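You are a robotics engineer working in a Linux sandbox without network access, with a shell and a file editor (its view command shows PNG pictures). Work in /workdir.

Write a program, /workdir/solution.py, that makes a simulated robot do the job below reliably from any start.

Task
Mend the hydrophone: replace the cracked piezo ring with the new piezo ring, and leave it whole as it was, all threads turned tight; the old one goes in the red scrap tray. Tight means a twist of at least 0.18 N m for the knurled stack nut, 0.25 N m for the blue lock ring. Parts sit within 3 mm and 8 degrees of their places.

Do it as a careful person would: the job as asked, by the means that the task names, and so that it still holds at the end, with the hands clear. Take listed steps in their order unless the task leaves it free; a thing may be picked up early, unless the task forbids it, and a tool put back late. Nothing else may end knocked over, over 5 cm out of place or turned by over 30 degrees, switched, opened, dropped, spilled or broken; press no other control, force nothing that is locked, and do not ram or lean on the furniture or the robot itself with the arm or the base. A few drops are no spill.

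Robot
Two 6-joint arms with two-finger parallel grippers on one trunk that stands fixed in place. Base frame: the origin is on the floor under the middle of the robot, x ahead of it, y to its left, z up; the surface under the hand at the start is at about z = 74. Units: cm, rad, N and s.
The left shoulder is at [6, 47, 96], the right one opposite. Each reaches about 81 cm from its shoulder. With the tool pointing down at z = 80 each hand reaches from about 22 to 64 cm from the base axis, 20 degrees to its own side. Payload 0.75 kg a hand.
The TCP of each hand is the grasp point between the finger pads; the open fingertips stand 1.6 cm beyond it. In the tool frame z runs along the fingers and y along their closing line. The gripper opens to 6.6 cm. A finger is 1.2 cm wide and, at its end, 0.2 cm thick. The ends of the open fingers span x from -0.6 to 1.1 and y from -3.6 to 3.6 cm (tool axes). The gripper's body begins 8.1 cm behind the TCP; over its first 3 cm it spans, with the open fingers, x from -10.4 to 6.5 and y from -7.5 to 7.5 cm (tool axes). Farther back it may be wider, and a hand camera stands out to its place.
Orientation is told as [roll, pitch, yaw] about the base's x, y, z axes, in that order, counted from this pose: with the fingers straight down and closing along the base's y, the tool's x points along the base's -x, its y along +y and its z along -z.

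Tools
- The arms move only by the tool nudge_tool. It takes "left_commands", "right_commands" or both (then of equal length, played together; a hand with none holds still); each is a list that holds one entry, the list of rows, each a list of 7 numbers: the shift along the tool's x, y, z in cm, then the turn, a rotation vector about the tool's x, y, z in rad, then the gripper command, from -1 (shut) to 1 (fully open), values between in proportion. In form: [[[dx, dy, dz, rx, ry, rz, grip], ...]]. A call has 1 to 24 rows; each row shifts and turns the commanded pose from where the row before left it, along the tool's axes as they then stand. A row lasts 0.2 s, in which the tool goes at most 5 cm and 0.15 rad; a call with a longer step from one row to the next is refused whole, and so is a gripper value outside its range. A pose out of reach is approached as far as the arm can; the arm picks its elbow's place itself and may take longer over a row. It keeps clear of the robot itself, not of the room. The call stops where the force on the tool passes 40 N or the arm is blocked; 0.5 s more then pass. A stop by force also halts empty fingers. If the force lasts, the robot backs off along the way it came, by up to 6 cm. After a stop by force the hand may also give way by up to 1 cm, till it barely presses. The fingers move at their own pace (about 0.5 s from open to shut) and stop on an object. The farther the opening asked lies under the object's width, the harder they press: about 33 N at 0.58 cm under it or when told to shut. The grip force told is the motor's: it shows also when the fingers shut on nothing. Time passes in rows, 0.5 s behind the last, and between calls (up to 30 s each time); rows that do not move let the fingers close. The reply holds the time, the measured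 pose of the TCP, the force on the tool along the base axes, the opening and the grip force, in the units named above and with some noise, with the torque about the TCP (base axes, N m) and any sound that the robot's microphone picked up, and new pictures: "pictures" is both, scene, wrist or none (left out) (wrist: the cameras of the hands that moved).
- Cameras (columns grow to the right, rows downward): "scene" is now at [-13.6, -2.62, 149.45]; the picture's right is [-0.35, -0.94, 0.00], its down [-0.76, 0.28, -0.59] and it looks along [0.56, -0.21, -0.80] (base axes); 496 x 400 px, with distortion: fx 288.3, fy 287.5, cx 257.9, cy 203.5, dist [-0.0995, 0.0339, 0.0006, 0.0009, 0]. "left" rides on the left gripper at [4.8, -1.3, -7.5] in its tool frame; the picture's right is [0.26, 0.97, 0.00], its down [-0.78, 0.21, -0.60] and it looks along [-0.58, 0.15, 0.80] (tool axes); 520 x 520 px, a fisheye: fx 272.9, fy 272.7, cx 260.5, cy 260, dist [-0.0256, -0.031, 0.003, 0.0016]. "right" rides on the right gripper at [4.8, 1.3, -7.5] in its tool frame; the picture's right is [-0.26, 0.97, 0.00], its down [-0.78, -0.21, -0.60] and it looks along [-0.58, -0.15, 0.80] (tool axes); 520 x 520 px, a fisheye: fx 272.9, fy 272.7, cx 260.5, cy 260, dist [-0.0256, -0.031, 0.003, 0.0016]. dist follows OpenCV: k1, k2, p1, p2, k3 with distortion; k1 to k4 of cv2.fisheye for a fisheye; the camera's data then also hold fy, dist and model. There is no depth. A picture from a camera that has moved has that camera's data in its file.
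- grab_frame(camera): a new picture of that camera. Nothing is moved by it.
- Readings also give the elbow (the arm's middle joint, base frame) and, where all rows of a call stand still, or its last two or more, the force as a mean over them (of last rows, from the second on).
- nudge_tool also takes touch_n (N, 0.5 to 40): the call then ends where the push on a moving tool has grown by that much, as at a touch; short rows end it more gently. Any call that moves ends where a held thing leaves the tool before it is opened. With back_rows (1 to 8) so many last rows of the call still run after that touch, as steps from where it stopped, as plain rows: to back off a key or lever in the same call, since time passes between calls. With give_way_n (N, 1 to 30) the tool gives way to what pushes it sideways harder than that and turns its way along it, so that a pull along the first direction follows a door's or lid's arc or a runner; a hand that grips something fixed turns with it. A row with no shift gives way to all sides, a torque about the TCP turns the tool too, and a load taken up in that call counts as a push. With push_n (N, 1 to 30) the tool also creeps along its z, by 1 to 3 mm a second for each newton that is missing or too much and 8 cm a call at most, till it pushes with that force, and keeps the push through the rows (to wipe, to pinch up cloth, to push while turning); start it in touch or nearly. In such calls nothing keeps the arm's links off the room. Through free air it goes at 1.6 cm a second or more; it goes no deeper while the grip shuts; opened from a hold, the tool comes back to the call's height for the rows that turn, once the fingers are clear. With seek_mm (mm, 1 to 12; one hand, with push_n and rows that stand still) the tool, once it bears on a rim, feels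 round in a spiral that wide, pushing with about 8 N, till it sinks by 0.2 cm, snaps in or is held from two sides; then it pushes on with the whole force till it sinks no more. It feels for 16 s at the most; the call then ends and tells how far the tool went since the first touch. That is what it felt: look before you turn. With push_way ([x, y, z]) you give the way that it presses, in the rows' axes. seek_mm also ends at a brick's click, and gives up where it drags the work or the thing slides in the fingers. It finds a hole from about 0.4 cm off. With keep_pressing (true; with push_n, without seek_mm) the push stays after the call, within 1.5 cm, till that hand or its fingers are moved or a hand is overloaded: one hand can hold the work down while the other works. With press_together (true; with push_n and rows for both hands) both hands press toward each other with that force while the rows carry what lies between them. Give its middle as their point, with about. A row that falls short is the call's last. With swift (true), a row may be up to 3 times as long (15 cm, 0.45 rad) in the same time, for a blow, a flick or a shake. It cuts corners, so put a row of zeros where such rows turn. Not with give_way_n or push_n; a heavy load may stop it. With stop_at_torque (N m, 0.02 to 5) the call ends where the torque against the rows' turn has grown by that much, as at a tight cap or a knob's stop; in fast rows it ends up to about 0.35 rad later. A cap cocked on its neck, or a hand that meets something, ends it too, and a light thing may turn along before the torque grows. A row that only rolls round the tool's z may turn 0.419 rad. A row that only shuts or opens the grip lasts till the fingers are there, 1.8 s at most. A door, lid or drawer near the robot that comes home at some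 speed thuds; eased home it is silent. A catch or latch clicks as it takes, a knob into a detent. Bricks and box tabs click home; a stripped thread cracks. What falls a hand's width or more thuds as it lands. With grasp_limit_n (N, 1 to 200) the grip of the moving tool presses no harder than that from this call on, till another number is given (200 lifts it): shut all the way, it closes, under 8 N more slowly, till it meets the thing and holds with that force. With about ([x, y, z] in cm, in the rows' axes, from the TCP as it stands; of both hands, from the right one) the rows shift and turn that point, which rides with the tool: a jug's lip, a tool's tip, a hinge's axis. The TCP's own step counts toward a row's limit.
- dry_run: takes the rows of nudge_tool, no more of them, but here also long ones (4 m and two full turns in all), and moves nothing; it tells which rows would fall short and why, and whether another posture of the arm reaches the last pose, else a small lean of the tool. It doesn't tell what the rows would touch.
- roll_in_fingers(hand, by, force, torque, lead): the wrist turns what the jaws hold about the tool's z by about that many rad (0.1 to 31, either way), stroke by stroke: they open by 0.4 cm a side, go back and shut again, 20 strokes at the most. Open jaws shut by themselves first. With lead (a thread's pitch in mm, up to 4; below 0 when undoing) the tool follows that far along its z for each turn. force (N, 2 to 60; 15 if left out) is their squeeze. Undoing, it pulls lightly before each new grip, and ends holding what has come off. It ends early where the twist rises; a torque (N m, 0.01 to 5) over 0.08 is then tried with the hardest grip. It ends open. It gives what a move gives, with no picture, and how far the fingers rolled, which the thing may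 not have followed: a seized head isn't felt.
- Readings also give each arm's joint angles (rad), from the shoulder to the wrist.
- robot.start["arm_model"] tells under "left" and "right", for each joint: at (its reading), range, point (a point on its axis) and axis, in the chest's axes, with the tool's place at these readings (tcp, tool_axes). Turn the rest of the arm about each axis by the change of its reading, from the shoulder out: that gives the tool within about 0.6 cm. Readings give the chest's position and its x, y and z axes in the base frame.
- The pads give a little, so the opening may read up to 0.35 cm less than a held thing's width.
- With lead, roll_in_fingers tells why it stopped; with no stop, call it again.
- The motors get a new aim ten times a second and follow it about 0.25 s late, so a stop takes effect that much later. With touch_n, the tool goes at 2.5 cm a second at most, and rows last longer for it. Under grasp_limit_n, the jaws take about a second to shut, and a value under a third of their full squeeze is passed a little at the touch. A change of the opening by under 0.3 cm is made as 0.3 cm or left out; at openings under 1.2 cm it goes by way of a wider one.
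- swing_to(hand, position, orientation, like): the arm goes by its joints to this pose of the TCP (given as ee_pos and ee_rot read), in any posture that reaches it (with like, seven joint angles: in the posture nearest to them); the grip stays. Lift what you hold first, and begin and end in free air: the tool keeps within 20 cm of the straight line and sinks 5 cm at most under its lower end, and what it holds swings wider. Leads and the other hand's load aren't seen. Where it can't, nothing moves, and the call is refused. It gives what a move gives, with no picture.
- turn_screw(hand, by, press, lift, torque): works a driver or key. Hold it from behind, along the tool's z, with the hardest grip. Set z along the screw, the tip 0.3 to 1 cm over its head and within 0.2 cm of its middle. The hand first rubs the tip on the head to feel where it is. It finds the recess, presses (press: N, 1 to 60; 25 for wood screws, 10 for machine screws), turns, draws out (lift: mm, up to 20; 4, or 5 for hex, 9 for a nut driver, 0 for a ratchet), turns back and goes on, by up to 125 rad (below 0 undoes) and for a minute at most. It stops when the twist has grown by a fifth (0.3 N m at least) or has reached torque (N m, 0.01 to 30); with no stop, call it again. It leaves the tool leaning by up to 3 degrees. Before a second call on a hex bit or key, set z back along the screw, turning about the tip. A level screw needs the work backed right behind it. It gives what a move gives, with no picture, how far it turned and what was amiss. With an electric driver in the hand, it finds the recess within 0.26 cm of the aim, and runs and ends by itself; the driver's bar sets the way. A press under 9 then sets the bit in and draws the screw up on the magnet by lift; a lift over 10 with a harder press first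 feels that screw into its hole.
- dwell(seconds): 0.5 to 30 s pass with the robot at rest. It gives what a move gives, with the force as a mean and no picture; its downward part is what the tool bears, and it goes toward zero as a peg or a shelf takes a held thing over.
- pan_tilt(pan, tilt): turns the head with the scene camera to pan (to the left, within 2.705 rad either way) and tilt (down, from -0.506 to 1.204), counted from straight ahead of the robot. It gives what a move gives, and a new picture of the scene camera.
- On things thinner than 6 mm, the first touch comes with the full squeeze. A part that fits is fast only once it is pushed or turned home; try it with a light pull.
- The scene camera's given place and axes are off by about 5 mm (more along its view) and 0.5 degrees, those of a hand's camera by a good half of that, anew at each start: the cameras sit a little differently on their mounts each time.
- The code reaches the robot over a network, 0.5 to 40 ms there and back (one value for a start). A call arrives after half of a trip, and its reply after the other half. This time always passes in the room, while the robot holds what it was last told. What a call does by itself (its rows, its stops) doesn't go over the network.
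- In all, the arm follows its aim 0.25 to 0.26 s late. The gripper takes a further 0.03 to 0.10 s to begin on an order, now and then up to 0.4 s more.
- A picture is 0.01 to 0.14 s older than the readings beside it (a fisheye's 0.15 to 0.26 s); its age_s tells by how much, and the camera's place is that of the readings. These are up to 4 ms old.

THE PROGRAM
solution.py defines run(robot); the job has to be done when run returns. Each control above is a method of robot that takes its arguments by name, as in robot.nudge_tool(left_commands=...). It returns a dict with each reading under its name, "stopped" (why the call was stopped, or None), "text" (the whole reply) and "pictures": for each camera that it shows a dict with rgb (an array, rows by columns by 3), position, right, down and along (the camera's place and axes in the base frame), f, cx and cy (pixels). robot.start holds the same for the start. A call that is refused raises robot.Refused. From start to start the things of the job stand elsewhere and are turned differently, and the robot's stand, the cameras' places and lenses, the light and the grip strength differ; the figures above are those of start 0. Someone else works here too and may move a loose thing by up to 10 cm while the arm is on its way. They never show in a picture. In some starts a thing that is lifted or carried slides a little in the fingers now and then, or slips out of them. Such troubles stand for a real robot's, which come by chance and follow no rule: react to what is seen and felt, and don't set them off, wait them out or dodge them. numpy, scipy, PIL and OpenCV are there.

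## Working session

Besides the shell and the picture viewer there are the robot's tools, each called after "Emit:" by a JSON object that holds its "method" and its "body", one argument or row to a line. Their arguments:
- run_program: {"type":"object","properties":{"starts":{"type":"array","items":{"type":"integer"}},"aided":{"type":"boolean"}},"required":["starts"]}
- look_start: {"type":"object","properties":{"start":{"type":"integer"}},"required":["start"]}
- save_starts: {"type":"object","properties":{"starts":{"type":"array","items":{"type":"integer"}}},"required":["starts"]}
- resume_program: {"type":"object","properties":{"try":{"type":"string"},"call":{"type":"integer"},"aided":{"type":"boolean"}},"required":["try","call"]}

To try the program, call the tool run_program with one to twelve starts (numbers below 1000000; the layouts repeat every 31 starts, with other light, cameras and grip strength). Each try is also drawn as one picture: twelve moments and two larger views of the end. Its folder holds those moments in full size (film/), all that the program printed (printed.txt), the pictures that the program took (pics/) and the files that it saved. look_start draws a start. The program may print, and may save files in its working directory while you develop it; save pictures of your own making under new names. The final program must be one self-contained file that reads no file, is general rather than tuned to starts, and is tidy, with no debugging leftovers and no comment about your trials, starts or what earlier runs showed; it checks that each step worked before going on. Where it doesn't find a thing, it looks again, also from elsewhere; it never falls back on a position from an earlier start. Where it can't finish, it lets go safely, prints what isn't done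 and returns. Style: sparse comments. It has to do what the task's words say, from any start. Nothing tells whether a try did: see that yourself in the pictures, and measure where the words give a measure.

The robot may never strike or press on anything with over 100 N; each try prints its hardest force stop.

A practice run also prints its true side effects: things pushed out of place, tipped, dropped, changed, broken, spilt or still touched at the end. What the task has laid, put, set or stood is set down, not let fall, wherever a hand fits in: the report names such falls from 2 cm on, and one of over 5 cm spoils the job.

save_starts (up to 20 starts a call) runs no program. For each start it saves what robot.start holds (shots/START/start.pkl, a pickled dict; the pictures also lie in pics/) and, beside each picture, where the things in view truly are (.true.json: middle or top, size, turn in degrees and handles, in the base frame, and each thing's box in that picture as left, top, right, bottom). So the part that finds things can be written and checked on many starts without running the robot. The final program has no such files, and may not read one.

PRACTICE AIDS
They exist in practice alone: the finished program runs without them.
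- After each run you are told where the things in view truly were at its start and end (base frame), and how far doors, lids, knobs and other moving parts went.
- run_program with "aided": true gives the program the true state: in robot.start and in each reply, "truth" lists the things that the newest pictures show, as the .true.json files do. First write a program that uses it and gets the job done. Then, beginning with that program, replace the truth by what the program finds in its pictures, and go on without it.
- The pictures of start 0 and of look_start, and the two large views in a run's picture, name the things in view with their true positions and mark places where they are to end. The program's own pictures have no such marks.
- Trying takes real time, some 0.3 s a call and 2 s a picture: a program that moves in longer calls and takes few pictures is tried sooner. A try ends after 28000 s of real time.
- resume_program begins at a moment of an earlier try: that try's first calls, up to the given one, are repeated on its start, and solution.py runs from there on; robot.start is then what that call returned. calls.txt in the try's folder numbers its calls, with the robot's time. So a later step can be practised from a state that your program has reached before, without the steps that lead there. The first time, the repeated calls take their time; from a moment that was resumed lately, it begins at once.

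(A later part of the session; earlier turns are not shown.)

```bash
cd /workdir; cat src/a_geom.py src/b_view.py src/c_shape.py src/d_arm.py
```

```text
"""Replace the cracked piezo ring of the hydrophone. Lengths in cm, angles in rad."""
from collections import namedtuple
from copy import copy
from functools import partial

import cv2
import numpy as np
from scipy.ndimage import maximum_filter
from scipy.optimize import least_squares
from scipy.spatial.transform import Rotation

TABLE = 74.0
PAD = np.array([0.37, 0, 1.6])  # from the TCP to the middle of the fingertips: the point that all poses refer to
UP = np.array([0., 0., 1.])
DOWN = np.diag([-1., 1., -1.])
norm = np.linalg.norm
rad = np.radians
TURN = 2 * np.pi


class Trouble(Exception):
    """A step could not be finished."""


class Dropped(Trouble):
    """What the hand held has left it."""


def unit(v):
    return v / norm(v, axis=-1, keepdims=True)


def wrap(a):
    return (a + np.pi) % (2 * np.pi) - np.pi


def rotation(v):
    return cv2.Rodrigues(np.asarray(v, float))[0]


def rotvec(R):
    return Rotation.from_matrix(R).as_rotvec()


def heading(a):
    return np.array([np.cos(a), np.sin(a), 0.])


def bearing(v):
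    return np.arctan2(v[1], v[0])


def at(xy, z):
    return np.array([xy[0], xy[1], z], float)


def gap(a, b):
    return np.hypot(a[0] - b[0], a[1] - b[1])


def tool(yaw, lean=0.):
    """Fingers down, leaning forward along yaw; the camera trails and the bracket leads."""
    return rotation(yaw * UP) @ rotation([0, -lean, 0]) @ DOWN


def flipped(yaw, lean):
    """As tool(), rolled by half a turn: the camera is on top."""
    return tool(yaw, lean) @ np.diag([-1., -1., 1.])


def upright(axis):
    """The least rotation that takes the vertical to axis."""
    return rotation(np.cross(UP, axis) / np.sinc(np.arccos(np.clip(axis[2], -1, 1)) / np.pi))


class Kinematics:
    def __init__(self, start, side):
        model = start['arm_model'][side]
        self.used = [i for i, a in enumerate(model['axis']) if norm(a) > 0.5]
        axes, origin = np.array(start['chest axes'], float).T, np.array(start['chest position'], float)
        self.zero = np.array(model['at'])[self.used]
        self.range = np.array(model['range'])[self.used]
        self.points = np.array(model['point'])[self.used] @ axes.T + origin
        self.axes = unit(np.array(model['axis'])[self.used] @ axes.T)
        self.frame = Rotation.from_matrix(axes @ np.array(model['tool_axes']).T).as_matrix()
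        self.pad = axes @ np.array(model['tcp']) + origin + self.frame @ PAD
        self.shoulder = self.points[1]

    def forward(self, q, jacobian=False):
        R, t, axes, points = np.eye(3), np.zeros(3), [], []
        for axis, point, angle in zip(self.axes, self.points, q - self.zero):
            axes.append(R @ axis)
            points.append(R @ point + t)
            Q = rotation(axis * angle)
            t, R = R @ (point - Q @ point) + t, R @ Q
        p = R @ self.pad + t
        if not jacobian:
            return p, R @ self.frame
        axes = np.array(axes)
        return p, R @ self.frame, np.vstack([np.cross(axes, p - np.array(points)).T, axes.T])

    def inverse(self, p, R, q):
        """Joints for a pose near q, and the error that is left."""
        weight = np.array([1, 1, 1, 30, 30, 30.])
        q = np.array(q, float)
        for _ in range(40):
            p0, R0, J = self.forward(q, True)
            e = np.r_[p - p0, rotvec(R @ R0.T)] * weight
            if norm(e) < 1e-3:
                break
            J = J * weight[:, None]
            step = np.linalg.solve(J.T @ J + 0.05 * np.eye(6), J.T @ e)
            q = q + step * min(1, 0.3 / np.abs(step).max())
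        return q, norm(e)

    def room(self, q):
        return min((q - self.range[:, 0]).min(), (self.range[:, 1] - q).min())


# A finger's corners, and the lines along which it stands out against what lies behind it, for a shut gripper.
FINGER_HULL = np.array([(1.05, 0, 1.6), (-0.1, 0, 1.6), (1.05, 0.25, 1.6), (2.6, 0, -4.4), (2.6, 1.8, -4.4),
                        (-1.5, 0, -6.5), (-1.5, 2.5, -6.5), (3.5, 0.1, -5.2), (3.5, 3.5, -5.2), (3.0, 0.1, -6.8),
                        (3.0, 3.5, -6.8)]) - PAD
FINGER_LINES = np.array([[(0.925, 0.33, 1.37), (1.533, 1.61, -1.62)], [(0.15, 0, 1.6), (0.635, 0, 1.6)],
                         [(-1.41, 0.36, -2.08), (-0.17, 0.02, 1.37)]]) - PAD


class View:
    """A picture with its lens and its pose in the base frame."""

    def __init__(self, picture):
        self.rgb = picture['rgb']
        self.image = cv2.GaussianBlur(self.rgb.astype(np.float32), (0, 0), 0.7)
        self.p = np.array(picture['position'], float)
        axes = np.array([picture['right'], picture['down'], picture['along']], float).T
        self.R = Rotation.from_matrix(axes).as_matrix()
        self.f = np.array([picture['f'], picture.get('fy', picture['f'])])
        self.c = np.array([picture['cx'], picture['cy']])
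        self.k = np.array(picture['dist'], float)
        self.fisheye = picture.get('model') == 'fisheye'
        self.hand = None

    def pixels(self, X):
        k = self.k
        if self.fisheye:
            r = np.hypot(X[..., 0], X[..., 1]) + 1e-12
            t = np.arctan2(r, X[..., 2])
            s = np.minimum(t * t, 1.5)
            d = t * (1 + s * (k[0] + s * (k[1] + s * (k[2] + s * k[3]))))
            return X[..., :2] * (d / r)[..., None] * self.f + self.c
        depth = np.maximum(X[..., 2], 1e-3)
        x, y = X[..., 0] / depth, X[..., 1] / depth
        s = np.minimum(x * x + y * y, 2.)
        g = 1 + s * (k[0] + s * (k[1] + s * k[4]))
        return np.stack([x * g + 2 * k[2] * x * y + k[3] * (s + 2 * x * x),
                         y * g + k[2] * (s + 2 * y * y) + 2 * k[3] * x * y], -1) * self.f + self.c

    def project(self, X):
        return self.pixels((np.asarray(X, float) - self.p) @ self.R)

    def sample(self, image, uv):
        uv = np.asarray(uv, np.float32)
        flat = uv.reshape(-1, 2)
        n = len(flat)
        flat = np.vstack([flat, np.zeros((-n % 256 + 256, 2), np.float32)]).reshape(-1, 256, 2)
        out = cv2.remap(image, flat, None, cv2.INTER_LINEAR, borderMode=cv2.BORDER_REPLICATE)
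        return out.reshape(-1, *image.shape[2:])[:n].reshape(*uv.shape[:-1], *image.shape[2:])

    def sees(self, X, margin=0.12):
        """Which points lie in the picture and clear of the camera's own fingers."""
        uv = self.project(X)
        size = np.array(self.rgb.shape[1::-1])
        seen = ((uv > 3) & (uv < size - 4)).all(-1)
        if self.fisheye:
            seen &= norm(uv - self.c, axis=-1) < 0.52 * size[0]
        if self.hand is None:
            return seen
        p, R, width = self.hand
        eye, local = (self.p - p) @ R, (X - p) @ R
        for side in (-1, 1):
            corners = np.array([[x + margin * sx, side * (width / 2 + y + margin * sy), z + margin]
                                for x, y, z in FINGER_HULL for sx in (-1, 1) for sy in (-1, 1)])
            mask = np.zeros(self.rgb.shape[:2], np.uint8)
            cv2.fillConvexPoly(mask, cv2.convexHull(self.project(corners @ R.T + p).astype(np.int32)), 1)
            beyond = np.maximum(side * local[..., 1], side * eye[1]) > width / 2 - margin
            seen &= ~(beyond & (self.sample(mask, uv) > 0))
        return seen

    def normals(self, X, tangents):
        uv = self.project(X)
        t = unit(self.project(X + 0.01 * tangents) - uv)
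        return uv, np.stack([t[:, 1], -t[:, 0]], -1)

    def edges(self, uv, normal, reach, colour=None):
        """Offset and strength of the best edge along each normal; colour asks for one kind of step."""
        t = np.arange(-reach - 1, reach + 1.01, 0.5)
        line = uv[:, None] + t[None, :, None] * normal[:, None]
        along = np.stack([-normal[:, 1], normal[:, 0]], -1)[:, None]
        profile = sum(self.sample(self.image, line + s * along) for s in (-1, 0, 1)) / 3
        step = profile[:, 2:] - profile[:, :-2]
        g = norm(step, axis=-1) if colour is None else step @ colour
        t = t[2:-2]
        a, b, c = g[:, :-2], g[:, 1:-1], g[:, 2:]
        merit = np.where((b >= a) & (b >= c) & (b > 0), np.sqrt(np.abs(b)) / (1 + (t / reach) ** 2), 0)
        i, k = np.arange(len(uv)), merit.argmax(1)
        a, b, c = a[i, k], b[i, k], c[i, k]
        fine = np.clip(0.5 * (a - c) / np.minimum(a - 2 * b + c, -1e-6), -1, 1)
        return t[k] + 0.5 * fine, np.where(merit[i, k] > 0, b, 0)

    def rays(self, uv):
        m = (np.asarray(uv, float) - self.c) / self.f
        X = np.concatenate([m, np.ones_like(m[..., :1])], -1)
        if self.fisheye:
            d = np.hypot(m[..., 0], m[..., 1]) + 1e-12
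            t = d
            for _ in range(10):
                t = np.minimum(d / np.polyval([*self.k[::-1], 1], np.minimum(t * t, 1.5)), 1.5)
            X[..., :2] *= (np.tan(t) / d)[..., None]
        else:
            for _ in range(10):
                X[..., :2] += m - (self.pixels(X) - self.c) / self.f
        return unit(X) @ self.R.T

    def on_level(self, uv, z):
        ray = self.rays(uv)
        return self.p + ray * ((z - self.p[2]) / np.minimum(ray[..., 2], -1e-3))[..., None]


# A turned shape, heights from its foot: solids (radius, bore, bottom, top), rims (radius, height) and
# sides (radius, bottom, top).
Shape = namedtuple('Shape', 'solids rims sides top')
Fit = namedtuple('Fit', 'foot axis score')


def unhidden(shape, points, eye):
    """Which points the shape does not hide from the eye, all in the shape's own frame."""
    seen, ray = np.ones(len(points), bool), eye - points
    rise = np.where(np.abs(ray[:, 2]) < 1e-6, 1e-6, ray[:, 2])
    nearest = -(points[:, :2] * ray[:, :2]).sum(1) / ((ray[:, :2] ** 2).sum(1) + 1e-9)
    for r, bore, z0, z1 in shape.solids:
        ends = (np.array([[z0 + 0.02], [z1 - 0.02]]) - points[:, 2]) / rise
        enter, leave = np.maximum(ends.min(0), 0), np.minimum(ends.max(0), 1)
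        first, closest, last = (norm(points[:, :2] + s[:, None] * ray[:, :2], axis=1)
                                for s in (enter, np.clip(nearest, enter, leave), leave))
        seen &= (leave <= enter) | (closest > r - 0.01) | (np.maximum(first, last) < bore)
    return seen


def outline(shape, foot, axis, view):
    """Points and tangents of the edges that the view can see, in the shape's own frame."""
    Q = upright(axis)
    eye = (view.p - foot) @ Q
    points, tangents = [], []
    for r, z in shape.rims:
        a = np.linspace(0, 2 * np.pi, int(14 + 18 * r), endpoint=False)
        points.append(np.c_[r * np.cos(a), r * np.sin(a), np.full(len(a), z)])
        tangents.append(np.c_[-np.sin(a), np.cos(a), 0 * a])
    for r, z0, z1 in shape.sides:
        if gap(eye, (0, 0)) > 1.1 * r:
            z = np.linspace(z0, z1, int(4 + 3 * (z1 - z0)))[1:-1]
            for s in (-1, 1):
                a = bearing(eye) + s * np.arccos(r / gap(eye, (0, 0)))
                points.append(r * heading(a) + z[:, None] * UP)
                tangents.append(np.tile(s * UP, (len(z), 1)))
    points, tangents = np.vstack(points), np.vstack(tangents)
    seen = view.sees(points @ Q.T + foot) & unhidden(shape, points, eye)
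    return points[seen], tangents[seen]


def edge_scorer(view, blur):
    """A function that tells how well sets of points lie on edges of the right direction."""
    smooth = cv2.GaussianBlur(view.image, (0, 0), blur)
    gx, gy = cv2.Sobel(smooth, cv2.CV_32F, 1, 0, scale=0.125), cv2.Sobel(smooth, cv2.CV_32F, 0, 1, scale=0.125)
    tensor = np.dstack([(gx * gx).sum(2), (gx * gy).sum(2), (gy * gy).sum(2)])

    def score(points, normal):
        J, (nx, ny) = view.sample(tensor, view.project(points)), normal.T
        across = np.maximum(J[..., 0] * nx * nx + 2 * J[..., 1] * nx * ny + J[..., 2] * ny * ny, 0)
        total = J[..., 0] + J[..., 2] + 1e-6
        return ((across / total) ** 8 * np.sqrt(total) / (np.sqrt(total) + 12 / blur)).mean(-1)
    return score


def search(view, shape, foot, side, rise, tilt, count=10):
    """The likeliest poses on a grid: shifted by up to side and rise, then tilted about the top."""
    points, tangents = outline(shape, foot, UP, view)
    high = np.flatnonzero(points[:, 2] > (shape.top - 2 if tilt else -1))
    if len(high) < 12:
        return []
    top, normal = foot + shape.top * UP, view.normals(points + foot, tangents)[1]
    pixel = norm(top - view.p) / view.f[0]
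    step = max(1.2 * pixel, side / 36)
    span = np.arange(-np.ceil(side / step), np.ceil(side / step) + 1) * step
    ray = (top - view.p) / max(view.p[2] - top[2], 0.3 * norm(top - view.p))
    depths = np.linspace(-rise, rise, 1 + 2 * int(np.ceil(rise / 0.4)))
    shifts = np.stack(np.meshgrid(span, span, [0.], indexing='ij'), -1) + depths[:, None] * ray
    high, score = high[::1 + len(high) // 70], edge_scorer(view, 0.5 * step / pixel)
    merit = np.array([score(points[high] + foot + row[..., None, :], normal[high]) for row in shifts])
    merit -= 0.02 * (norm(shifts[..., :2], axis=-1) / side) ** 2
    peaks = merit == maximum_filter(merit, 3)
    span = np.linspace(-tilt, tilt, 1 + 2 * int(tilt / 0.015))
    axes = unit(np.array([[x, y, 1] for x in span for y in span]))
    leaning = np.array([(points - shape.top * UP) @ upright(axis).T for axis in axes])
    poses = []
    for shift in shifts[peaks][np.argsort(-merit[peaks])[:count]]:
        axis = axes[np.argmax(score(leaning + top + shift, normal))]
        poses.append((top + shift - shape.top * axis, axis))
    return poses


def refine(view, shape, foot, axis, spread, tilt):
    """Pull a pose onto the edges; spread (x, y, z) and tilt say how far it may be off."""
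    middle = foot + shape.top * axis
    sigma = np.r_[spread, tilt, tilt] + 1e-5
    x, score = np.zeros(5), 0.

    def pose(x):
        a = unit(axis + [x[3], x[4], 0])
        return middle + x[:3] - shape.top * a, a

    for reach in (2, 2, 1.5, 1.5):
        f, a = pose(x)
        points, tangents = outline(shape, f, a, view)
        if len(points) < 12:
            return Fit(f, a, 0.)
        Q = upright(a)
        uv, normal = view.normals(points @ Q.T + f, tangents @ Q.T)
        offset, strength = view.edges(uv, normal, reach)
        moved = [pose(x + d) for d in 1e-4 * np.eye(5)]
        J = np.array([((view.project(points @ upright(a).T + f) - uv) * normal).sum(1) for f, a in moved]).T / 1e-4
        step = np.zeros(5)
        for _ in range(5):
            w = strength ** 2 / (strength ** 2 + 60) / (1 + ((J @ step - offset) / (0.3 * reach)) ** 2)
            step = np.linalg.solve(J.T * w @ J + np.diag(sigma ** -2), J.T @ (w * offset) - x / sigma ** 2)
        x = x + step
        score = np.mean(np.exp(-((J @ step - offset) / 0.7) ** 2) * strength ** 2 / (strength ** 2 + 20))
    in_sight = len(points) / sum(14 + 18 * r for r, _ in shape.rims)
    return Fit(*pose(x), score * min(1, in_sight / 0.3))


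def locate(view, shape, foot, side, rise=0.4, tilt=0.):
    """The best fit of a shape that stands about upright near foot, or None. Hops shake it off neighbouring edges."""
    def best(poses):
        fits = [refine(view, shape, *pose, [0.5, 0.5, 0.1 + rise / 2], 0.02 + tilt / 2) for pose in poses]
        return max(fits, key=lambda fit: fit.score, default=Fit(foot, UP, 0.))

    fit = best(search(view, shape, foot, side, rise, tilt))
    for _ in range(4):
        ray = fit.foot + shape.top * fit.axis - view.p
        hops = [0.011 * norm(ray) * heading(a) + s * min(0.05 * norm(ray), rise) * unit(ray)
                for a in np.arange(6) * np.pi / 3 for s in (-1, 0, 1)]
        other = best([(fit.foot + hop, fit.axis) for hop in hops])
        if other.score < fit.score + 0.01:
            break
        fit = other
    return fit if fit.score > 0.35 else None


def standing(view, shape, fit, level, doubt=1.):
    """The foot of a fitted shape, slid along the line of sight to a known level unless that is further than doubt."""
    top = fit.foot + shape.top * fit.axis
    if abs(fit.foot[2] - level) < doubt:
        top = view.on_level(view.project(top), level + shape.top)
    return top - shape.top * UP


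# How far each joint's command has to lead before friction lets the joint go.
PLAY = np.array([6.0, 14.0, 7.5, 1.6, 1.6, 5.0]) * 1e-3
SAG = np.array([0, -0.006, 0, 0, 0, 0])
SOFTNESS = np.array([0, 3.8, 4.4, 0, 0, 0]) * 1e-5  # rad per N cm
PACE = np.array([0.14, 0.14, 0.14, 0.2, 0.2, 0.35])
OPENING = 6.6


class Link:
    """The robot, and its newest readings."""

    def __init__(self, robot):
        self.robot, self.reply = robot, robot.start

    def call(self, name, **arguments):
        try:
            reply = getattr(self.robot, name)(**arguments)
        except self.robot.Refused as refusal:
            raise Trouble(f'{name} was refused: {refusal}') from None
        if 'left_ee_pos' in reply:
            self.reply = reply
        return reply


class Arm:
    """One arm. Joints q are the motors' readings plus the offsets found by calibration."""

    def __init__(self, link, side):
        self.link, self.side = link, side
        self.kin = Kinematics(link.robot.start, side)
        self.offset = np.zeros(6)
        self.opening = self.told = OPENING
        self.least_width = -1.
        self.solved = (None, None)
        self.command, self.bias = self.read_pose(), np.zeros(3)
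        self.sights = []
        view = View(link.robot.start['pictures'][side])
        p, R = self.read_pose()
        self.eye, self.gaze = (view.p - p) @ R, R.T @ view.R

    def reading(self, name):
        return self.link.reply[f'{self.side}_{name}']

    def read_pose(self):
        R = Rotation.from_euler('xyz', self.reading('ee_rot')).as_matrix() @ DOWN
        return self.reading('ee_pos') + R @ PAD, R

    @property
    def motors(self):
        """The joint readings are coarse; the tool's reading refines them."""
        if self.solved[0] != self.link.reply['t']:
            coarse = np.array(self.reading('joint angles'))[self.kin.used]
            self.solved = self.link.reply['t'], self.kin.inverse(*self.read_pose(), coarse)[0]
        return self.solved[1]

    @property
    def q(self):
        return self.motors + self.offset

    @property
    def p(self):
        return self.kin.forward(self.q)[0]

    @property
    def R(self):
        return self.kin.forward(self.q)[1]

    @property
    def width(self):
        return self.reading('grip_width')

    @property
    def push(self):
        return self.reading('wrist_force')[2]

    @property
    def twist(self):
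        return self.reading('ft_torque')[2]

    def facing(self, p):
        return bearing(p - self.kin.shoulder)

    def solve(self, p, R, near=None, room=0.06):
        """Joints for a pose, or None. Without near, the usual elbow-up posture with the wrist bent down."""
        if near is None:
            near = np.array([self.facing(p - 21 * R[:, 2]), 0.5, 1.3, 0, 1.2, 0])
            for _ in range(2):
                near[5] += rotvec(self.kin.forward(near)[1].T @ R)[2]
            q, miss = self.kin.inverse(p, R, near)
            q[5] = wrap(q[5])
            miss += q[4] < 0.25
        else:
            q, miss = self.kin.inverse(p, R, near)
        return q if miss < 0.02 and self.kin.room(q - self.offset) > room else None

    def reaches(self, p, R, *levels):
        """True if the pose, also at these other levels, leaves all joints some room and the elbow bent."""
        return all(q is not None and q[2] > 0.45 for q in (self.solve(at(p, z), R, room=0.12) for z in (p[2], *levels)))

    def line(self, p, R, step, start=None):
        """Joints along the straight way to a pose."""
        q = self.q if start is None else start
        p0, R0 = self.kin.forward(q)
        turn, way = rotvec(R0.T @ R), []
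        for s in np.linspace(0, 1, 2 + int(max(norm(p - p0) / step, norm(turn) / 0.12)))[1:]:
            q = self.solve(p0 + s * (p - p0), R0 @ rotation(s * turn), q, room=0.01)
            if q is None:
                raise Trouble(f'the {self.side} hand cannot reach {np.round(p, 1)}')
            way.append(q)
        return way

    def ascent(self, level):
        """Joints straight up to a level, or up and a little back where the arm is stretched."""
        for back in range(8):
            p = at(self.p, level) - back * heading(self.facing(self.p))
            q = self.solve(p, self.R, self.q, room=0.01)
            if q is not None and q[2] > 0.3:
                break
        return self.line(p, self.R, 3.)

    def sweep(self, p, R, start):
        """Joints on the way to a pose in free air: the tool goes straight and turns as the joints do."""
        q = self.solve(p, R)
        if q is None:
            raise Trouble(f'the {self.side} hand cannot reach {np.round(p, 1)}')
        p0, way = self.kin.forward(start)[0], []
        for s in np.linspace(0, 1, 2 + int(max(norm(p - p0) / 4, np.abs((q - start) / PACE).max())))[1:]:
            between = start + s * (q - start)
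            straight = self.solve(p0 + s * (p - p0), self.kin.forward(between)[1], between)
            way.append(between if straight is None else straight)
        return way

    def send(self, aims=(), may_stop=False, **options):
        """Command motor angles in turn; a plain number among them is an opening for the jaws."""
        if self.opening != self.told or not len(aims):
            aims = [self.opening, *aims]
        rows = []
        for aim in aims:
            p0, R0 = self.command
            if np.isscalar(aim):
                self.opening = self.told = aim
            else:
                p, R = self.kin.forward(aim + SAG)
                self.command = p + self.bias, R
            p, R = self.command
            shift, turn = (p - R @ PAD - p0 + R0 @ PAD) @ R0, rotvec(R0.T @ R)
            n = 1 + int(max(norm(shift) / 4.9, norm(turn) / (0.44 if options.get('swift') else 0.148)))
            grip = float(np.clip(2 * self.opening / OPENING - 1, -1, 1))
            rows += [[*(shift @ rotation(turn * i / n) / n).tolist(), *(turn / n).tolist(), grip] for i in range(n)]
        for chunk in np.array_split(rows, 1 + (len(rows) - 1) // 24):
            reply = self.link.call('nudge_tool', **{f'{self.side}_commands': [chunk.tolist()]}, **options)
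            if reply['stopped']:
                self.command, self.bias = self.read_pose(), np.zeros(3)
                break
        if self.width < self.least_width:
            self.least_width = -1.
            raise Dropped(f'the {self.side} hand lost its load at {np.round(self.p, 1)}')
        if reply['stopped'] and not may_stop:
            raise Trouble(f'the {self.side} hand was stopped at {np.round(self.p, 1)}: {reply["stopped"]}')
        return reply

    def follow(self, way, exact=False, **options):
        """Take the joints along a way, leading each by its play; an exact move ends in the middle of the play."""
        rest, lead, aims = self.motors, np.zeros(6), []
        for q in way:
            if np.isscalar(q):
                aims.append(q)
                continue
            moves = np.abs(q - self.offset - rest) > 0.2 * PLAY
            lead = np.where(moves, np.sign(q - self.offset - rest), lead)
            if exact and not aims:
                aims.append(rest + 0.8 * lead * PLAY)
            rest = np.where(moves, q - self.offset, rest)
            aims.append(rest + lead * PLAY)
        return self.send([*aims, aims[-1], *[rest + 0.3 * lead * PLAY] * exact], **options)

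    def shift(self, p, R=None, step=3., **options):
        return self.follow(self.line(p, self.R if R is None else R, step), **options)

    def settle(self, p, R, within=0.1, step=1., tries=5):
        """Move till the readings agree with a pose; true if they do. Only then is what the misses taught kept."""
        bias = self.bias
        for tried in range(tries + 1):
            if norm((self.p - p) / within) < 1 and norm(rotvec(self.R.T @ R)) < 0.04:
                return True
            if tried < tries:
                self.follow(self.line(p, R, step), exact=True)
                miss = np.clip(p - self.p, -0.6, 0.6)
                self.bias = self.bias + np.where(np.abs(miss) > 0.25, 0.7, 0.35) * miss
        if norm(self.p - p) > 0.25:
            self.bias = bias
        return False

    def orbit(self, p, yaw, by, step, rise=0., start=None):
        """Joints that turn the upright tool about the vertical through p."""
        q, way = self.q if start is None else start, []
        for s in np.linspace(0, 1, 2 + int(abs(by) / step))[1:]:
            q = self.solve(p + s * rise * UP, tool(yaw + s * by), q, room=0.01)
            if q is None:
                raise Trouble(f'the {self.side} wrist cannot turn that far')
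            way.append(q)
        return way

    def pressing(self, way, force):
        """A way along a surface, with the joints strained so that the tool bears straight down on it."""
        return [q - force * SOFTNESS * self.kin.forward(q, True)[2][2] for q in way]

    def go(self, p, R, level):
        """Up to a level, across and down again, unless the hand is as good as there."""
        way = [self.q]
        if gap(self.p, p) > 4 or norm(rotvec(self.R.T @ R)) > 0.3:
            if self.p[2] < level - 0.7:
                way += self.ascent(level)
                way += way[-1:]
            way += self.sweep(at(p, max(level, p[2])), R, way[-1])
        if norm(self.kin.forward(way[-1])[0] - p) > 0.8:
            way += way[1:][-1:] + self.line(p, R, 3., way[-1])
        if way[1:]:
            self.follow(way[1:], swift=True)
        if norm(self.p - p) > 2.5:
            raise Trouble(f'the {self.side} arm got no further than {np.round(self.p, 1)}')

    def open(self, opening=OPENING):
        self.opening, self.least_width = opening, -1.
        self.send()

    def grip(self, force, low, high):
        """Shut the jaws; true if they stop between these widths."""
        self.opening = 0.
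        self.send(grasp_limit_n=force)
        held = low <= self.width <= high
        self.least_width = low - 0.3 if held else -1.
        return held

    def relax(self):
        """Take the strain off whatever the hand touches."""
        self.send([self.motors])

    def look(self):
        view = View(self.send(pictures='wrist')['pictures'][self.side])
        view.motors, view.width = self.motors, self.width
        return self.posed(view)

    def posed(self, view):
        p, R = self.kin.forward(view.motors + self.offset)
        view.p, view.R, view.hand = p + R @ self.eye, R @ self.gaze, (p, R, view.width)
        return view
```

```bash
cd /workdir; cat src/e_find.py src/f_calib.py src/g_room.py src/h_plan.py src/i_part.py
```

```text
WHOLE = Shape([(2.6, 0, 0, 4.2), (2.83, 0, 4.2, 5.6), (2.1, 0, 5.6, 10.7), (1.75, 0, 10.7, 11.5),
               (2.117, 1.9, 10.7, 12.6)],
              [(2.117, 12.6), (1.898, 12.6), (1.75, 11.5), (2.83, 5.6), (2.83, 4.2)],
              [(2.117, 10.7, 12.6), (2.83, 4.2, 5.6)], 12.6)
GLAND_LEVEL = 2.1
TRAY_HALF, TRAY_HEIGHT = (5.5, 4.25), 2.4
CELL = 0.25
BENCH = np.stack(np.mgrid[20:78:CELL, -56:46:CELL], -1)
Mat = namedtuple('Mat', 'front right left')
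Tray = namedtuple('Tray', 'middle angle')


def from_above(view, z):
    """Log colours of the bench as the view shows it at a level, and the cells that it does see."""
    X = np.dstack([BENCH, np.full(BENCH.shape[:2], z)])
    return np.log(view.sample(view.image, view.project(X)) + 10), view.sees(X)


def mat_mask(colour, seen):
    r, g, b = np.moveaxis(colour, -1, 0)
    middle = seen & (b - r > 0.15) & (np.abs(BENCH - (42, -8)) < (12, 18)).all(-1)
    return (b - r > 0.3 * np.median(np.r_[(b - r)[middle], 0.5])) & (b - g > -0.02)


def find_mat(view):
    mask = mat_mask(*from_above(view, TABLE))
    x, y = BENCH[:, 0, 0], BENCH[0, :, 1]
    across = cv2.medianBlur((mask[(x > 31) & (x < 54)].mean(0) > 0.2).astype(np.uint8)[None], 13)[0]
    right, left = y[(across == 0) & (y < -8)].max(initial=y[0]), y[(across == 0) & (y > -8)].min(initial=y[-1])
    along = mask[:, (y > right) & (y < left)].mean(1)
    return Mat(x[(along < 0.4) & (x < 36)].max(initial=x[0]), right, left) if left - right > 30 else None


def over_mat(mat, xy, margin):
    return (xy[..., 0] > mat.front + margin) & (xy[..., 1] > mat.right + margin) & (xy[..., 1] < mat.left - margin)


def largest_patch(mask, bridge):
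    """Cells of the largest patch, with gaps of up to bridge closed."""
    joined = cv2.dilate(mask.astype(np.uint8), np.ones((int(bridge / CELL) | 1,) * 2, np.uint8))
    labels = cv2.connectedComponents(joined)[1] * mask
    return BENCH[labels == 1 + np.bincount(labels.ravel(), minlength=2)[1:].argmax()]


def find_cage(view, mat):
    """The hydrophone's foot, roughly, from the yellow of its cage."""
    colour, seen = from_above(view, TABLE + 10)
    r, g, b = np.moveaxis(colour, -1, 0)
    hue = (r - g > -0.12) & (r + b - 2 * g < -0.1) & (b < cv2.blur(b, (49, 49)) - 0.3)
    yellow = (g - b) * (hue & seen & over_mat(mat, BENCH, -3) & (BENCH[..., 0] < 64))
    cells = largest_patch(yellow > max(0.15, np.sort(yellow, None)[-60] / 3), 1.3)
    return at(cells.mean(0), TABLE) if len(cells) * CELL ** 2 > 3 else None


def find_tray(view, mat):
    colour, seen = from_above(view, TABLE + TRAY_HEIGHT / 2)
    r, g, b = np.moveaxis(colour, -1, 0)
    cells = largest_patch(seen & over_mat(mat, BENCH, -3.5) & (r - g > 0.15) & (r + b - 2 * g > 0.2), 0.8)
    if len(cells) < 100:
        return None
    corners = cv2.boxPoints(cv2.minAreaRect(cells.astype(np.float32)))
    short, long = sorted(np.diff(corners[:3], axis=0), key=norm)
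    return Tray(at(corners.mean(0), TABLE), bearing(long)) if 7.5 < norm(short) and 10 < norm(long) < 15 else None


def find_strays(view, mat, known, white):
    """Small things on the mat that the known blocks do not account for, the plainest first."""
    colour, seen = from_above(view, TABLE + 0.8)
    on_mat, inner = mat_mask(colour, seen), cv2.blur(colour, (5, 5))
    steps = np.round(2.4 / CELL * np.array([heading(a)[:2] for a in np.arange(12) * np.pi / 6])).astype(int)
    around = np.array([np.roll(colour, s, (0, 1)) for s in steps])
    merit = np.sort(inner.min(-1) - around.min(-1) if white else norm(around - inner, axis=-1), 0)[1]
    merit = cv2.GaussianBlur(np.maximum(merit, 0), (0, 0), 1.5)
    beside_mat = np.sum([np.roll(on_mat, s, (0, 1)) for s in steps], 0) > 1
    merit *= seen & beside_mat & over_mat(mat, BENCH, -3) & (BENCH[..., 0] < 72)
    peaks = (merit > (0.06 if white else 0.15)) & (merit == cv2.dilate(merit, np.ones((13, 13), np.uint8)))
    places = [at(xy, TABLE) for xy in BENCH[peaks][np.argsort(-merit[peaks])]]
    return [p for p in places if clearance(np.linspace(p + 0.8 * UP, view.p, 120), 0, known) > 0.5]


def find_gland(views, foot):
    """The way that the black cable gland points, or None."""
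    angles = np.arange(180) * np.pi / 90
    X = foot + GLAND_LEVEL * UP + np.array([[r * heading(a) for r in (3.3, 3.6, 3.9)] for a in angles])
    merit, count = np.zeros(180), np.zeros(180)
    for view in views:
        seen = (view.sees(X) & unhidden(WHOLE, (X - foot).reshape(-1, 3), view.p - foot).reshape(180, 3)).all(1)
        light = np.log(view.sample(view.image, view.project(X))[..., 2] + 10).mean(1)
        seen = seen & np.roll(seen, 8) & np.roll(seen, -8)
        merit += seen * (np.minimum(np.roll(light, 8), np.roll(light, -8)) - light)
        count += seen
    merit = np.convolve(np.tile(merit / np.maximum(count, 1), 3), np.hanning(11) / 5, 'same')[180:360]
    return angles[merit.argmax()] if merit.max() > 0.25 else None


MOUNT_SPREAD = np.array([0.35, 0.35, 0.35, 0.006, 0.006, 0.006])
OFFSET_SPREAD = rad([3, 1, 1, 3, 2, 4])


def fit_mount(arm, views):
    """Find where the camera really sits from the outline of the fingers, which is the same in all views."""
    view = copy(views[0])
    view.image = np.mean([v.image for v in views], 0)
    points, tangents = [], []
    for side in (-1, 1):
        for (a, b), n in zip(FINGER_LINES, (10, 4, 10)):
            points.append((np.linspace(a, b, n) + [0, view.width / 2, 0]) * [1, side, 1])
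            tangents.append(np.tile(unit(b - a) * [side, 1, side], (n, 1)))
    points, tangents = np.vstack(points), np.vstack(tangents)

    def seen(m):
        view.p, view.R = arm.eye + m[:3], arm.gaze @ rotation(m[3:])
        return view.normals(points, tangents)

    normal = seen(np.zeros(6))[1]
    light = np.log(view.image.mean(2) + 15)
    shifts = np.mgrid[-16:17, -16:17, -8:9].reshape(3, -1).T * [0.08, 0.06, 0.14]
    uv = view.project(points - shifts[:, None])
    contrast = np.tanh(3 * (view.sample(light, uv + 2 * normal) - view.sample(light, uv - 2 * normal))).mean(1)
    m = np.r_[shifts[np.argmax(contrast - 0.05 * (shifts ** 2).sum(1))], 0, 0, 0]
    uv, normal = seen(m)
    for reach in (3, 2, 2):
        offset, strength = view.edges(uv, normal, reach, np.ones(3) / 3)
        found, way = uv + offset[:, None] * normal, normal * (strength > 4)[:, None]
        fit = least_squares(lambda m: np.r_[((seen(m)[0] - found) * way).sum(1) / 0.4, m / MOUNT_SPREAD], m,
                            loss='soft_l1')
        m = fit.x
        uv, normal = seen(m)
    arm.eye, arm.gaze = view.p, view.R
    return np.mean((np.abs(fit.fun[:-6]) < 1.5) & (strength > 4))


def fit_joints(arm):
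    """Joint offsets from arm.sights: groups of (motors, point in the camera's frame), each of the cage's top.

    The first joint's offset does not show in them; it is taken to leave the fingertips where they are read.
    """
    def facing(offset):
        return arm.facing(arm.kin.forward(arm.sights[0][0][0] + offset)[0])

    def tops(offset):
        for group in arm.sights:
            poses = [arm.kin.forward(motors + offset) for motors, _ in group]
            points = np.array([point for _, point in group])
            seen = np.array([p + R @ (arm.eye + arm.gaze @ point) for (p, R), point in zip(poses, points)])
            rays = unit(np.array([R @ arm.gaze @ point for (_, R), point in zip(poses, points)]))
            yield seen, rays, norm(points, axis=1)

    def misfit(x):
        out = [x[:6] / OFFSET_SPREAD, [(facing(x[:6]) - facing(0)) / 0.01]]
        for (seen, rays, distance), xy in zip(tops(x[:6]), x[6:].reshape(-1, 2)):
            e = seen - at(xy, TABLE + WHOLE.top)
            out.append(((e - 0.75 * (e * rays).sum(1, keepdims=True) * rays) / (0.003 * distance[:, None])).ravel())
        return np.concatenate(out)

    x = np.r_[arm.offset, np.ravel([np.median(seen, 0)[:2] for seen, _, _ in tops(arm.offset)])]
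    for loss in ('linear', 'cauchy'):
        x = least_squares(misfit, x, loss=loss, f_scale=2, x_scale=np.r_[OFFSET_SPREAD, np.ones(len(x) - 6)]).x
    arm.offset = x[:6]
    return at(x[-2:], TABLE), norm(misfit(x)[7:].reshape(-1, 3), axis=1)[-len(arm.sights[-1]):]


# The hand as balls (x, y, z, radius) in the tool's frame; a finger's y counts from its inner face.
FINGER_BALLS = np.array([(0.4, 0.1, 1.2, 0.55), (0.3, 0.3, 0.3, 0.85), (0.2, 0.6, -1, 1.35), (0.1, 1, -2.6, 1.9),
                         (0.2, 1.5, -4.6, 2.4), (0.5, 1.6, -6.3, 2.6)])
BODY_BALLS = np.array([*[(0, y, -9.6, 2.2) for y in (-5.5, -2, 2, 5.5)], (4.4, 0, -8.6, 2.5), (-4.5, 0, -11, 2.6),
                       (-9.2, 0, -11.2, 2.7), (0, 0, -13, 4), (0, 0, -17, 4), (0, 0, -21, 4.5)])


def hand_balls(p, R, opening):
    finger = FINGER_BALLS + [0, opening / 2, 0, 0]
    balls = np.vstack([finger, finger * [1, -1, 1, 1], BODY_BALLS])
    return np.asarray(p)[..., None, :] + (balls[:, :3] - PAD) @ np.swapaxes(R, -1, -2), balls[:, 3]


# What is in the way is a list of upright blocks: x, y, half length, half width, angle, rounding, top.
def post(xy, radius, top):
    return [xy[0], xy[1], 0, 0, 0, radius, top]


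def box(x0, x1, y0, y1, top):
    return [(x0 + x1) / 2, (y0 + y1) / 2, (x1 - x0) / 2, (y1 - y0) / 2, 0, 0, top]


def tray_block(tray):
    return [*tray.middle[:2], *TRAY_HALF, tray.angle, 0, TABLE + TRAY_HEIGHT]


def tray_walls(tray):
    (a, b), top = TRAY_HALF, TABLE + TRAY_HEIGHT
    return [[*(tray.middle + d * heading(tray.angle + turn))[:2], 0.15, length, tray.angle + turn, 0, top]
            for d, length, turn in ((a, b, 0), (b, a, np.pi / 2), (a, b, np.pi), (b, a, -np.pi / 2))]


def body_blocks(foot, gland=None):
    stub = post(foot, 4.2, TABLE + 2.9) if gland is None else post(foot + 3.3 * heading(gland), 0.9, TABLE + 2.9)
    return [stub, post(foot, 2.8, TABLE + 5.6), post(foot, 2.2, TABLE + WHOLE.top)]


def hand_blocks(p, R, opening):
    return [post(c, r, c[2] + r) for c, r in zip(*hand_balls(p, R, opening))]


def surroundings(mat, back=55.):
    """The robot's stand, the kits on either side of the mat, and the leaflet that leans back behind it."""
    return [box(-20, 19.5, -70, 70, TABLE + 10), box(20, 80, mat.right - 40, mat.right - 4.5, TABLE + 5),
            box(20, 80, mat.left + 3, mat.left + 40, TABLE + 1.6), box(47, 80, mat.left + 5, mat.left + 40, TABLE + 11),
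            *[box(max(back, 55) + 2 * i, 99, -70, 70, TABLE + 4 * i + 4) for i in range(7)]]


def clearance(centres, radii, blocks):
    """The least distance from a set of balls (the last axis but one) to the blocks."""
    x, y, length, width, angle, rounding, top = np.array(blocks, float).T
    dx, dy, above = centres[..., :1] - x, centres[..., 1:2] - y, centres[..., 2:] - top
    u = np.abs(dx * np.cos(angle) + dy * np.sin(angle)) - length
    v = np.abs(dy * np.cos(angle) - dx * np.sin(angle)) - width
    side = np.hypot(np.maximum(u, 0), np.maximum(v, 0)) - rounding
    return (np.where(above > 0, np.hypot(np.maximum(side, 0), above), side).min(-1) - radii).min(-1)


LEANS = rad([0, 8, 15, 22, 29, 35, 42, 50])
HOLD_LEAN = rad(46)
CRUISE = TABLE + 15
HAND_OPENING, HOLD_OPENING = 4.4, 3.3
# The room to spare, and the holder's angle to the line from its shoulder, that are tried in turn.
HOLD_CHOICES = [(2., 36), (1.5, 36), (1., 36), (1., 48), (1., 24), (0.6, 36), (1., 60), (0.6, 48), (0.6, 24), (0.6, 60)]
Plan = namedtuple('Plan', 'worker holder mover station heading route spots margin')


def best_pose(arm, p, lean, blocks, opening):
    """The clearance and the orientation of the roomiest way to stand at p with this lean."""
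    swings = rad(np.arange(-45, 46, 7.5) if lean else np.arange(-150, 151, 10))
    poses = np.array([tool(arm.facing(p) + swing, lean) for swing in swings])
    room = clearance(*hand_balls(p, poses, opening), blocks)
    for i in np.argsort(0.1 * np.abs(swings) - np.minimum(room, 2)):
        if room[i] > 0 and arm.reaches(p, poses[i], CRUISE + p[2] - TABLE):
            return room[i], poses[i]
    return -1., None


def best_poses(arms, points, blocks, opening=HAND_OPENING):
    """The arm, and an orientation for each point, to take a thing from one to the next with the same lean."""
    best = (0., None, None)
    for arm in arms:
        for lean in LEANS:
            if max(gap(p, arm.kin.shoulder) for p in points) < 60 + 21 * np.sin(lean):
                rooms, poses = zip(*[best_pose(arm, p, lean, blocks, opening) for p in points])
                if min(rooms) > 1.2:
                    return arm, poses
                best = max(best, (min(rooms), arm, poses), key=lambda choice: choice[0])
    return best[1:]


def hold_pose(foot, way, back=0.):
    """Where the holder pinches the cable gland, which points at it."""
    R = flipped(way, HOLD_LEAN)
    return foot - 3.5 * heading(way) + 1.75 * UP - back * R[:, 2], R


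def drag_route(start, goal, blocks):
    """The shortest way for the hydrophone, straight or with one bend, that keeps its gland off the blocks."""
    def room(points):
        return clearance(points, 4.2, blocks)

    bends = np.array([(start + goal) / 2 + d * heading(bearing(goal - start) + np.pi / 2) for d in range(-12, 13, 2)])
    need = np.minimum(1., room(start[None]) - 0.1)
    for bend in sorted(bends, key=lambda p: gap(p, start)):
        if room(np.r_[np.linspace(start, bend, 12), np.linspace(bend, goal, 12)]) > need:
            return [start, bend, goal]
    return None


def parking(worker, station, way, mat, blocks, margin):
    """Places for two tall and six small parts that the upright hand can get at, or None."""
    places = np.array([at((x, y), TABLE) for x in np.arange(26, 53, 1.25) for y in np.arange(-46, 30, 1.25)])
    places = places[over_mat(mat, places, 2 + margin) & (norm(places - station, axis=1) < 26)
                    & (unit(places - station + 1e-6) @ heading(way) > -0.6)]
    places = places[clearance(places[:, None], 3, blocks) > margin]
    distance = norm((places - worker.kin.shoulder)[:, :2], axis=1)
    poses = np.array([tool(worker.facing(station) + swing) for swing in rad(np.arange(-135, 136, 22.5))])
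    balls = hand_balls(places[:, None] + 0.3 * UP, poses, HAND_OPENING)
    room = clearance(*balls, blocks)
    for way_out in np.arange(8) * np.pi / 4:
        free, spots = room, []
        for radius, height, apart in [(2.9, 7.8, 7.), (1.9, 7., 6.)] + [(1.4, 1.4, 4.5 + margin / 2)] * 6:
            usable = np.flatnonzero((free.max(1) > margin) & (distance > 33) & (distance < 56 - (height > 2)))
            if not len(usable):
                break
            spots.append(places[usable[np.argmax(places[usable] @ heading(way_out + 0.2))]])
            free = np.minimum(free, clearance(*balls, [post(spots[-1], radius, TABLE + height)]))
            free = np.where(norm(places - spots[-1], axis=1, keepdims=True) < apart, -1, free)
        else:
            return spots
    return None


def make_plan(arms, mat, foot, tray, ring):
    """Choose the arms' roles, where the hydrophone is worked on, and where its parts are laid out."""
    fixed = surroundings(mat) + [tray_block(tray)]
    loose = [tray_block(tray), post(ring, 1.4, TABLE + 1.4), box(0, mat.front, -70, 70, TABLE + 1)]
    stations = np.array([at((x, y), TABLE) for x in np.arange(30.5, 53.1, 1.5) for y in np.arange(-34, 24, 1.5)])
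    picker, poses = best_poses(arms, [ring + 0.4 * UP], surroundings(mat, ring[0] + 3) + tray_walls(tray))
    if not picker:
        raise Trouble('the new piezo ring is out of reach')
    picking, choices = hand_balls(ring + 0.4 * UP, poses[0], HAND_OPENING), []
    for station in stations[over_mat(mat, stations, 6)]:
        worker, holder = sorted(arms, key=lambda arm: gap(station, arm.kin.shoulder))
        stretch = {arm: max(gap(p, arm.kin.shoulder) for p in (foot, station)) for arm in arms}
        mover = min(arms, key=lambda arm: stretch[arm] + 4 * (arm is holder))
        if 40 < gap(station, worker.kin.shoulder) < 54.5 and gap(station, holder.kin.shoulder) < 69:
            cramped = station[0] > 50.1 or clearance(*picking, body_blocks(station)) < 1
            cost = gap(station, foot) + max(0, stretch[mover] - 57) + 10 * cramped
            choices += [(cost, worker, holder, mover, station)] * int(stretch[mover] < 67)
    for margin, swing in HOLD_CHOICES:
        for _, worker, holder, mover, station in sorted(choices, key=lambda choice: choice[0]):
            route = clearance(station[None], 4.2, loose) > margin and drag_route(foot, station, loose)
            for way in holder.facing(station) + rad([swing, -swing]) if route else ():
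                hand = [hold_pose(station, way + turn, back) for turn in (-0.1, 0.1) for back in (0, 4)]
                if min(clearance(*hand_balls(p, R, HOLD_OPENING), fixed) for p, R in hand) < margin / 2:
                    continue
                if np.cos(way - worker.facing(station)) > 0.7 or not all(holder.reaches(p, R) for p, R in hand):
                    continue
                blocks = fixed + body_blocks(station) + [loose[1]] + hand_blocks(*hold_pose(station, way), 1.2)
                spots = parking(worker, station, way, mat, blocks, margin)
                if spots:
                    return Plan(worker, holder, mover, station, way, route, spots, margin)
    raise Trouble('there is no room to work on the hydrophone')


STUD_TOP = 10.9
CAP_TOP = 11.8
# The level at which it is gripped when tight, pitch, turns, the widths that the jaws read on it, least twist in N m.
Thread = namedtuple('Thread', 'level pitch turns widths twist')
NUT_THREAD = Thread(10.45, 0.1, 6., (2.2, 2.58), 0.18)
RING_THREAD = Thread(4.6, 0.2, 3., (5.3, 5.9), 0.25)
CAP = Shape([(1.84, 0, 0, 6.52)], [(1.84, 0), (1.84, 6.52), (1.51, 7.)], [(1.84, 0, 6.52)], 7.)
CAGE = Shape([(2.117, 1.9, 5.9, 7.8)], [(2.117, 7.8), (1.898, 7.8)], [(2.117, 5.9, 7.8)], 7.8)


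def disc(radius, height):
    rims = [(radius, height), (radius, 0), (0.31, height)]
    return Shape([(radius, 0.31, 0, height)], rims, [(radius, 0, height)], height)


def flange(stack):
    """The top of the body, which the discs of this stack hide in part."""
    level = stack[-1].seat + stack[-1].height if stack else 5.5
    return Shape([(2.44, 0, 0, 4.8), (1.45, 0, 4.8, level)], [(2.44, 4.8)], [], 4.8)


class Part:
    """Its seat is its height on the hydrophone; the fingertips take it at depth under its top and read width."""

    def __init__(self, name, shape, seat, depth, width, force=200, thread=None):
        self.name, self.shape, self.seat, self.width = name, shape, seat, width
        self.force, self.thread, self.height, self.opening = force, thread, shape.top, width + 1.7
        self.grip = (shape.top - depth) * UP
        self.radius, self.skirt = (2.9, 0.6) if shape is CAGE else (shape.solids[0][0], 0.)
        self.foot = self.spot = self.hang = self.lost = None
        self.undone, self.askew = 0., False

    def block(self):
        return post(self.foot, self.radius, TABLE + self.height)


def piezo(name, seat):
    return Part(name, disc(1.418, 1.4), seat, 0.95, 2.7, 20)


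def hydrophone():
    """What sits on the body, from the bottom up. The blue lock ring comes off with the cage."""
    return [piezo('lower piezo ring', 5.5), Part('brass electrode', disc(1.385, 0.8), 6.9, 0.45, 2.7),
            piezo('upper piezo ring', 7.7), Part('green insulator', disc(1.4, 1.), 9.1, 0.65, 2.7),
            Part('stack nut', disc(1.27, 0.9), 10.1, 0.55, 2.45, thread=NUT_THREAD),
            Part('black cap', CAP, 4.8, 2., 3.55), Part('yellow cage', CAGE, 4.8, 1.3, 4.15, thread=RING_THREAD)]
```

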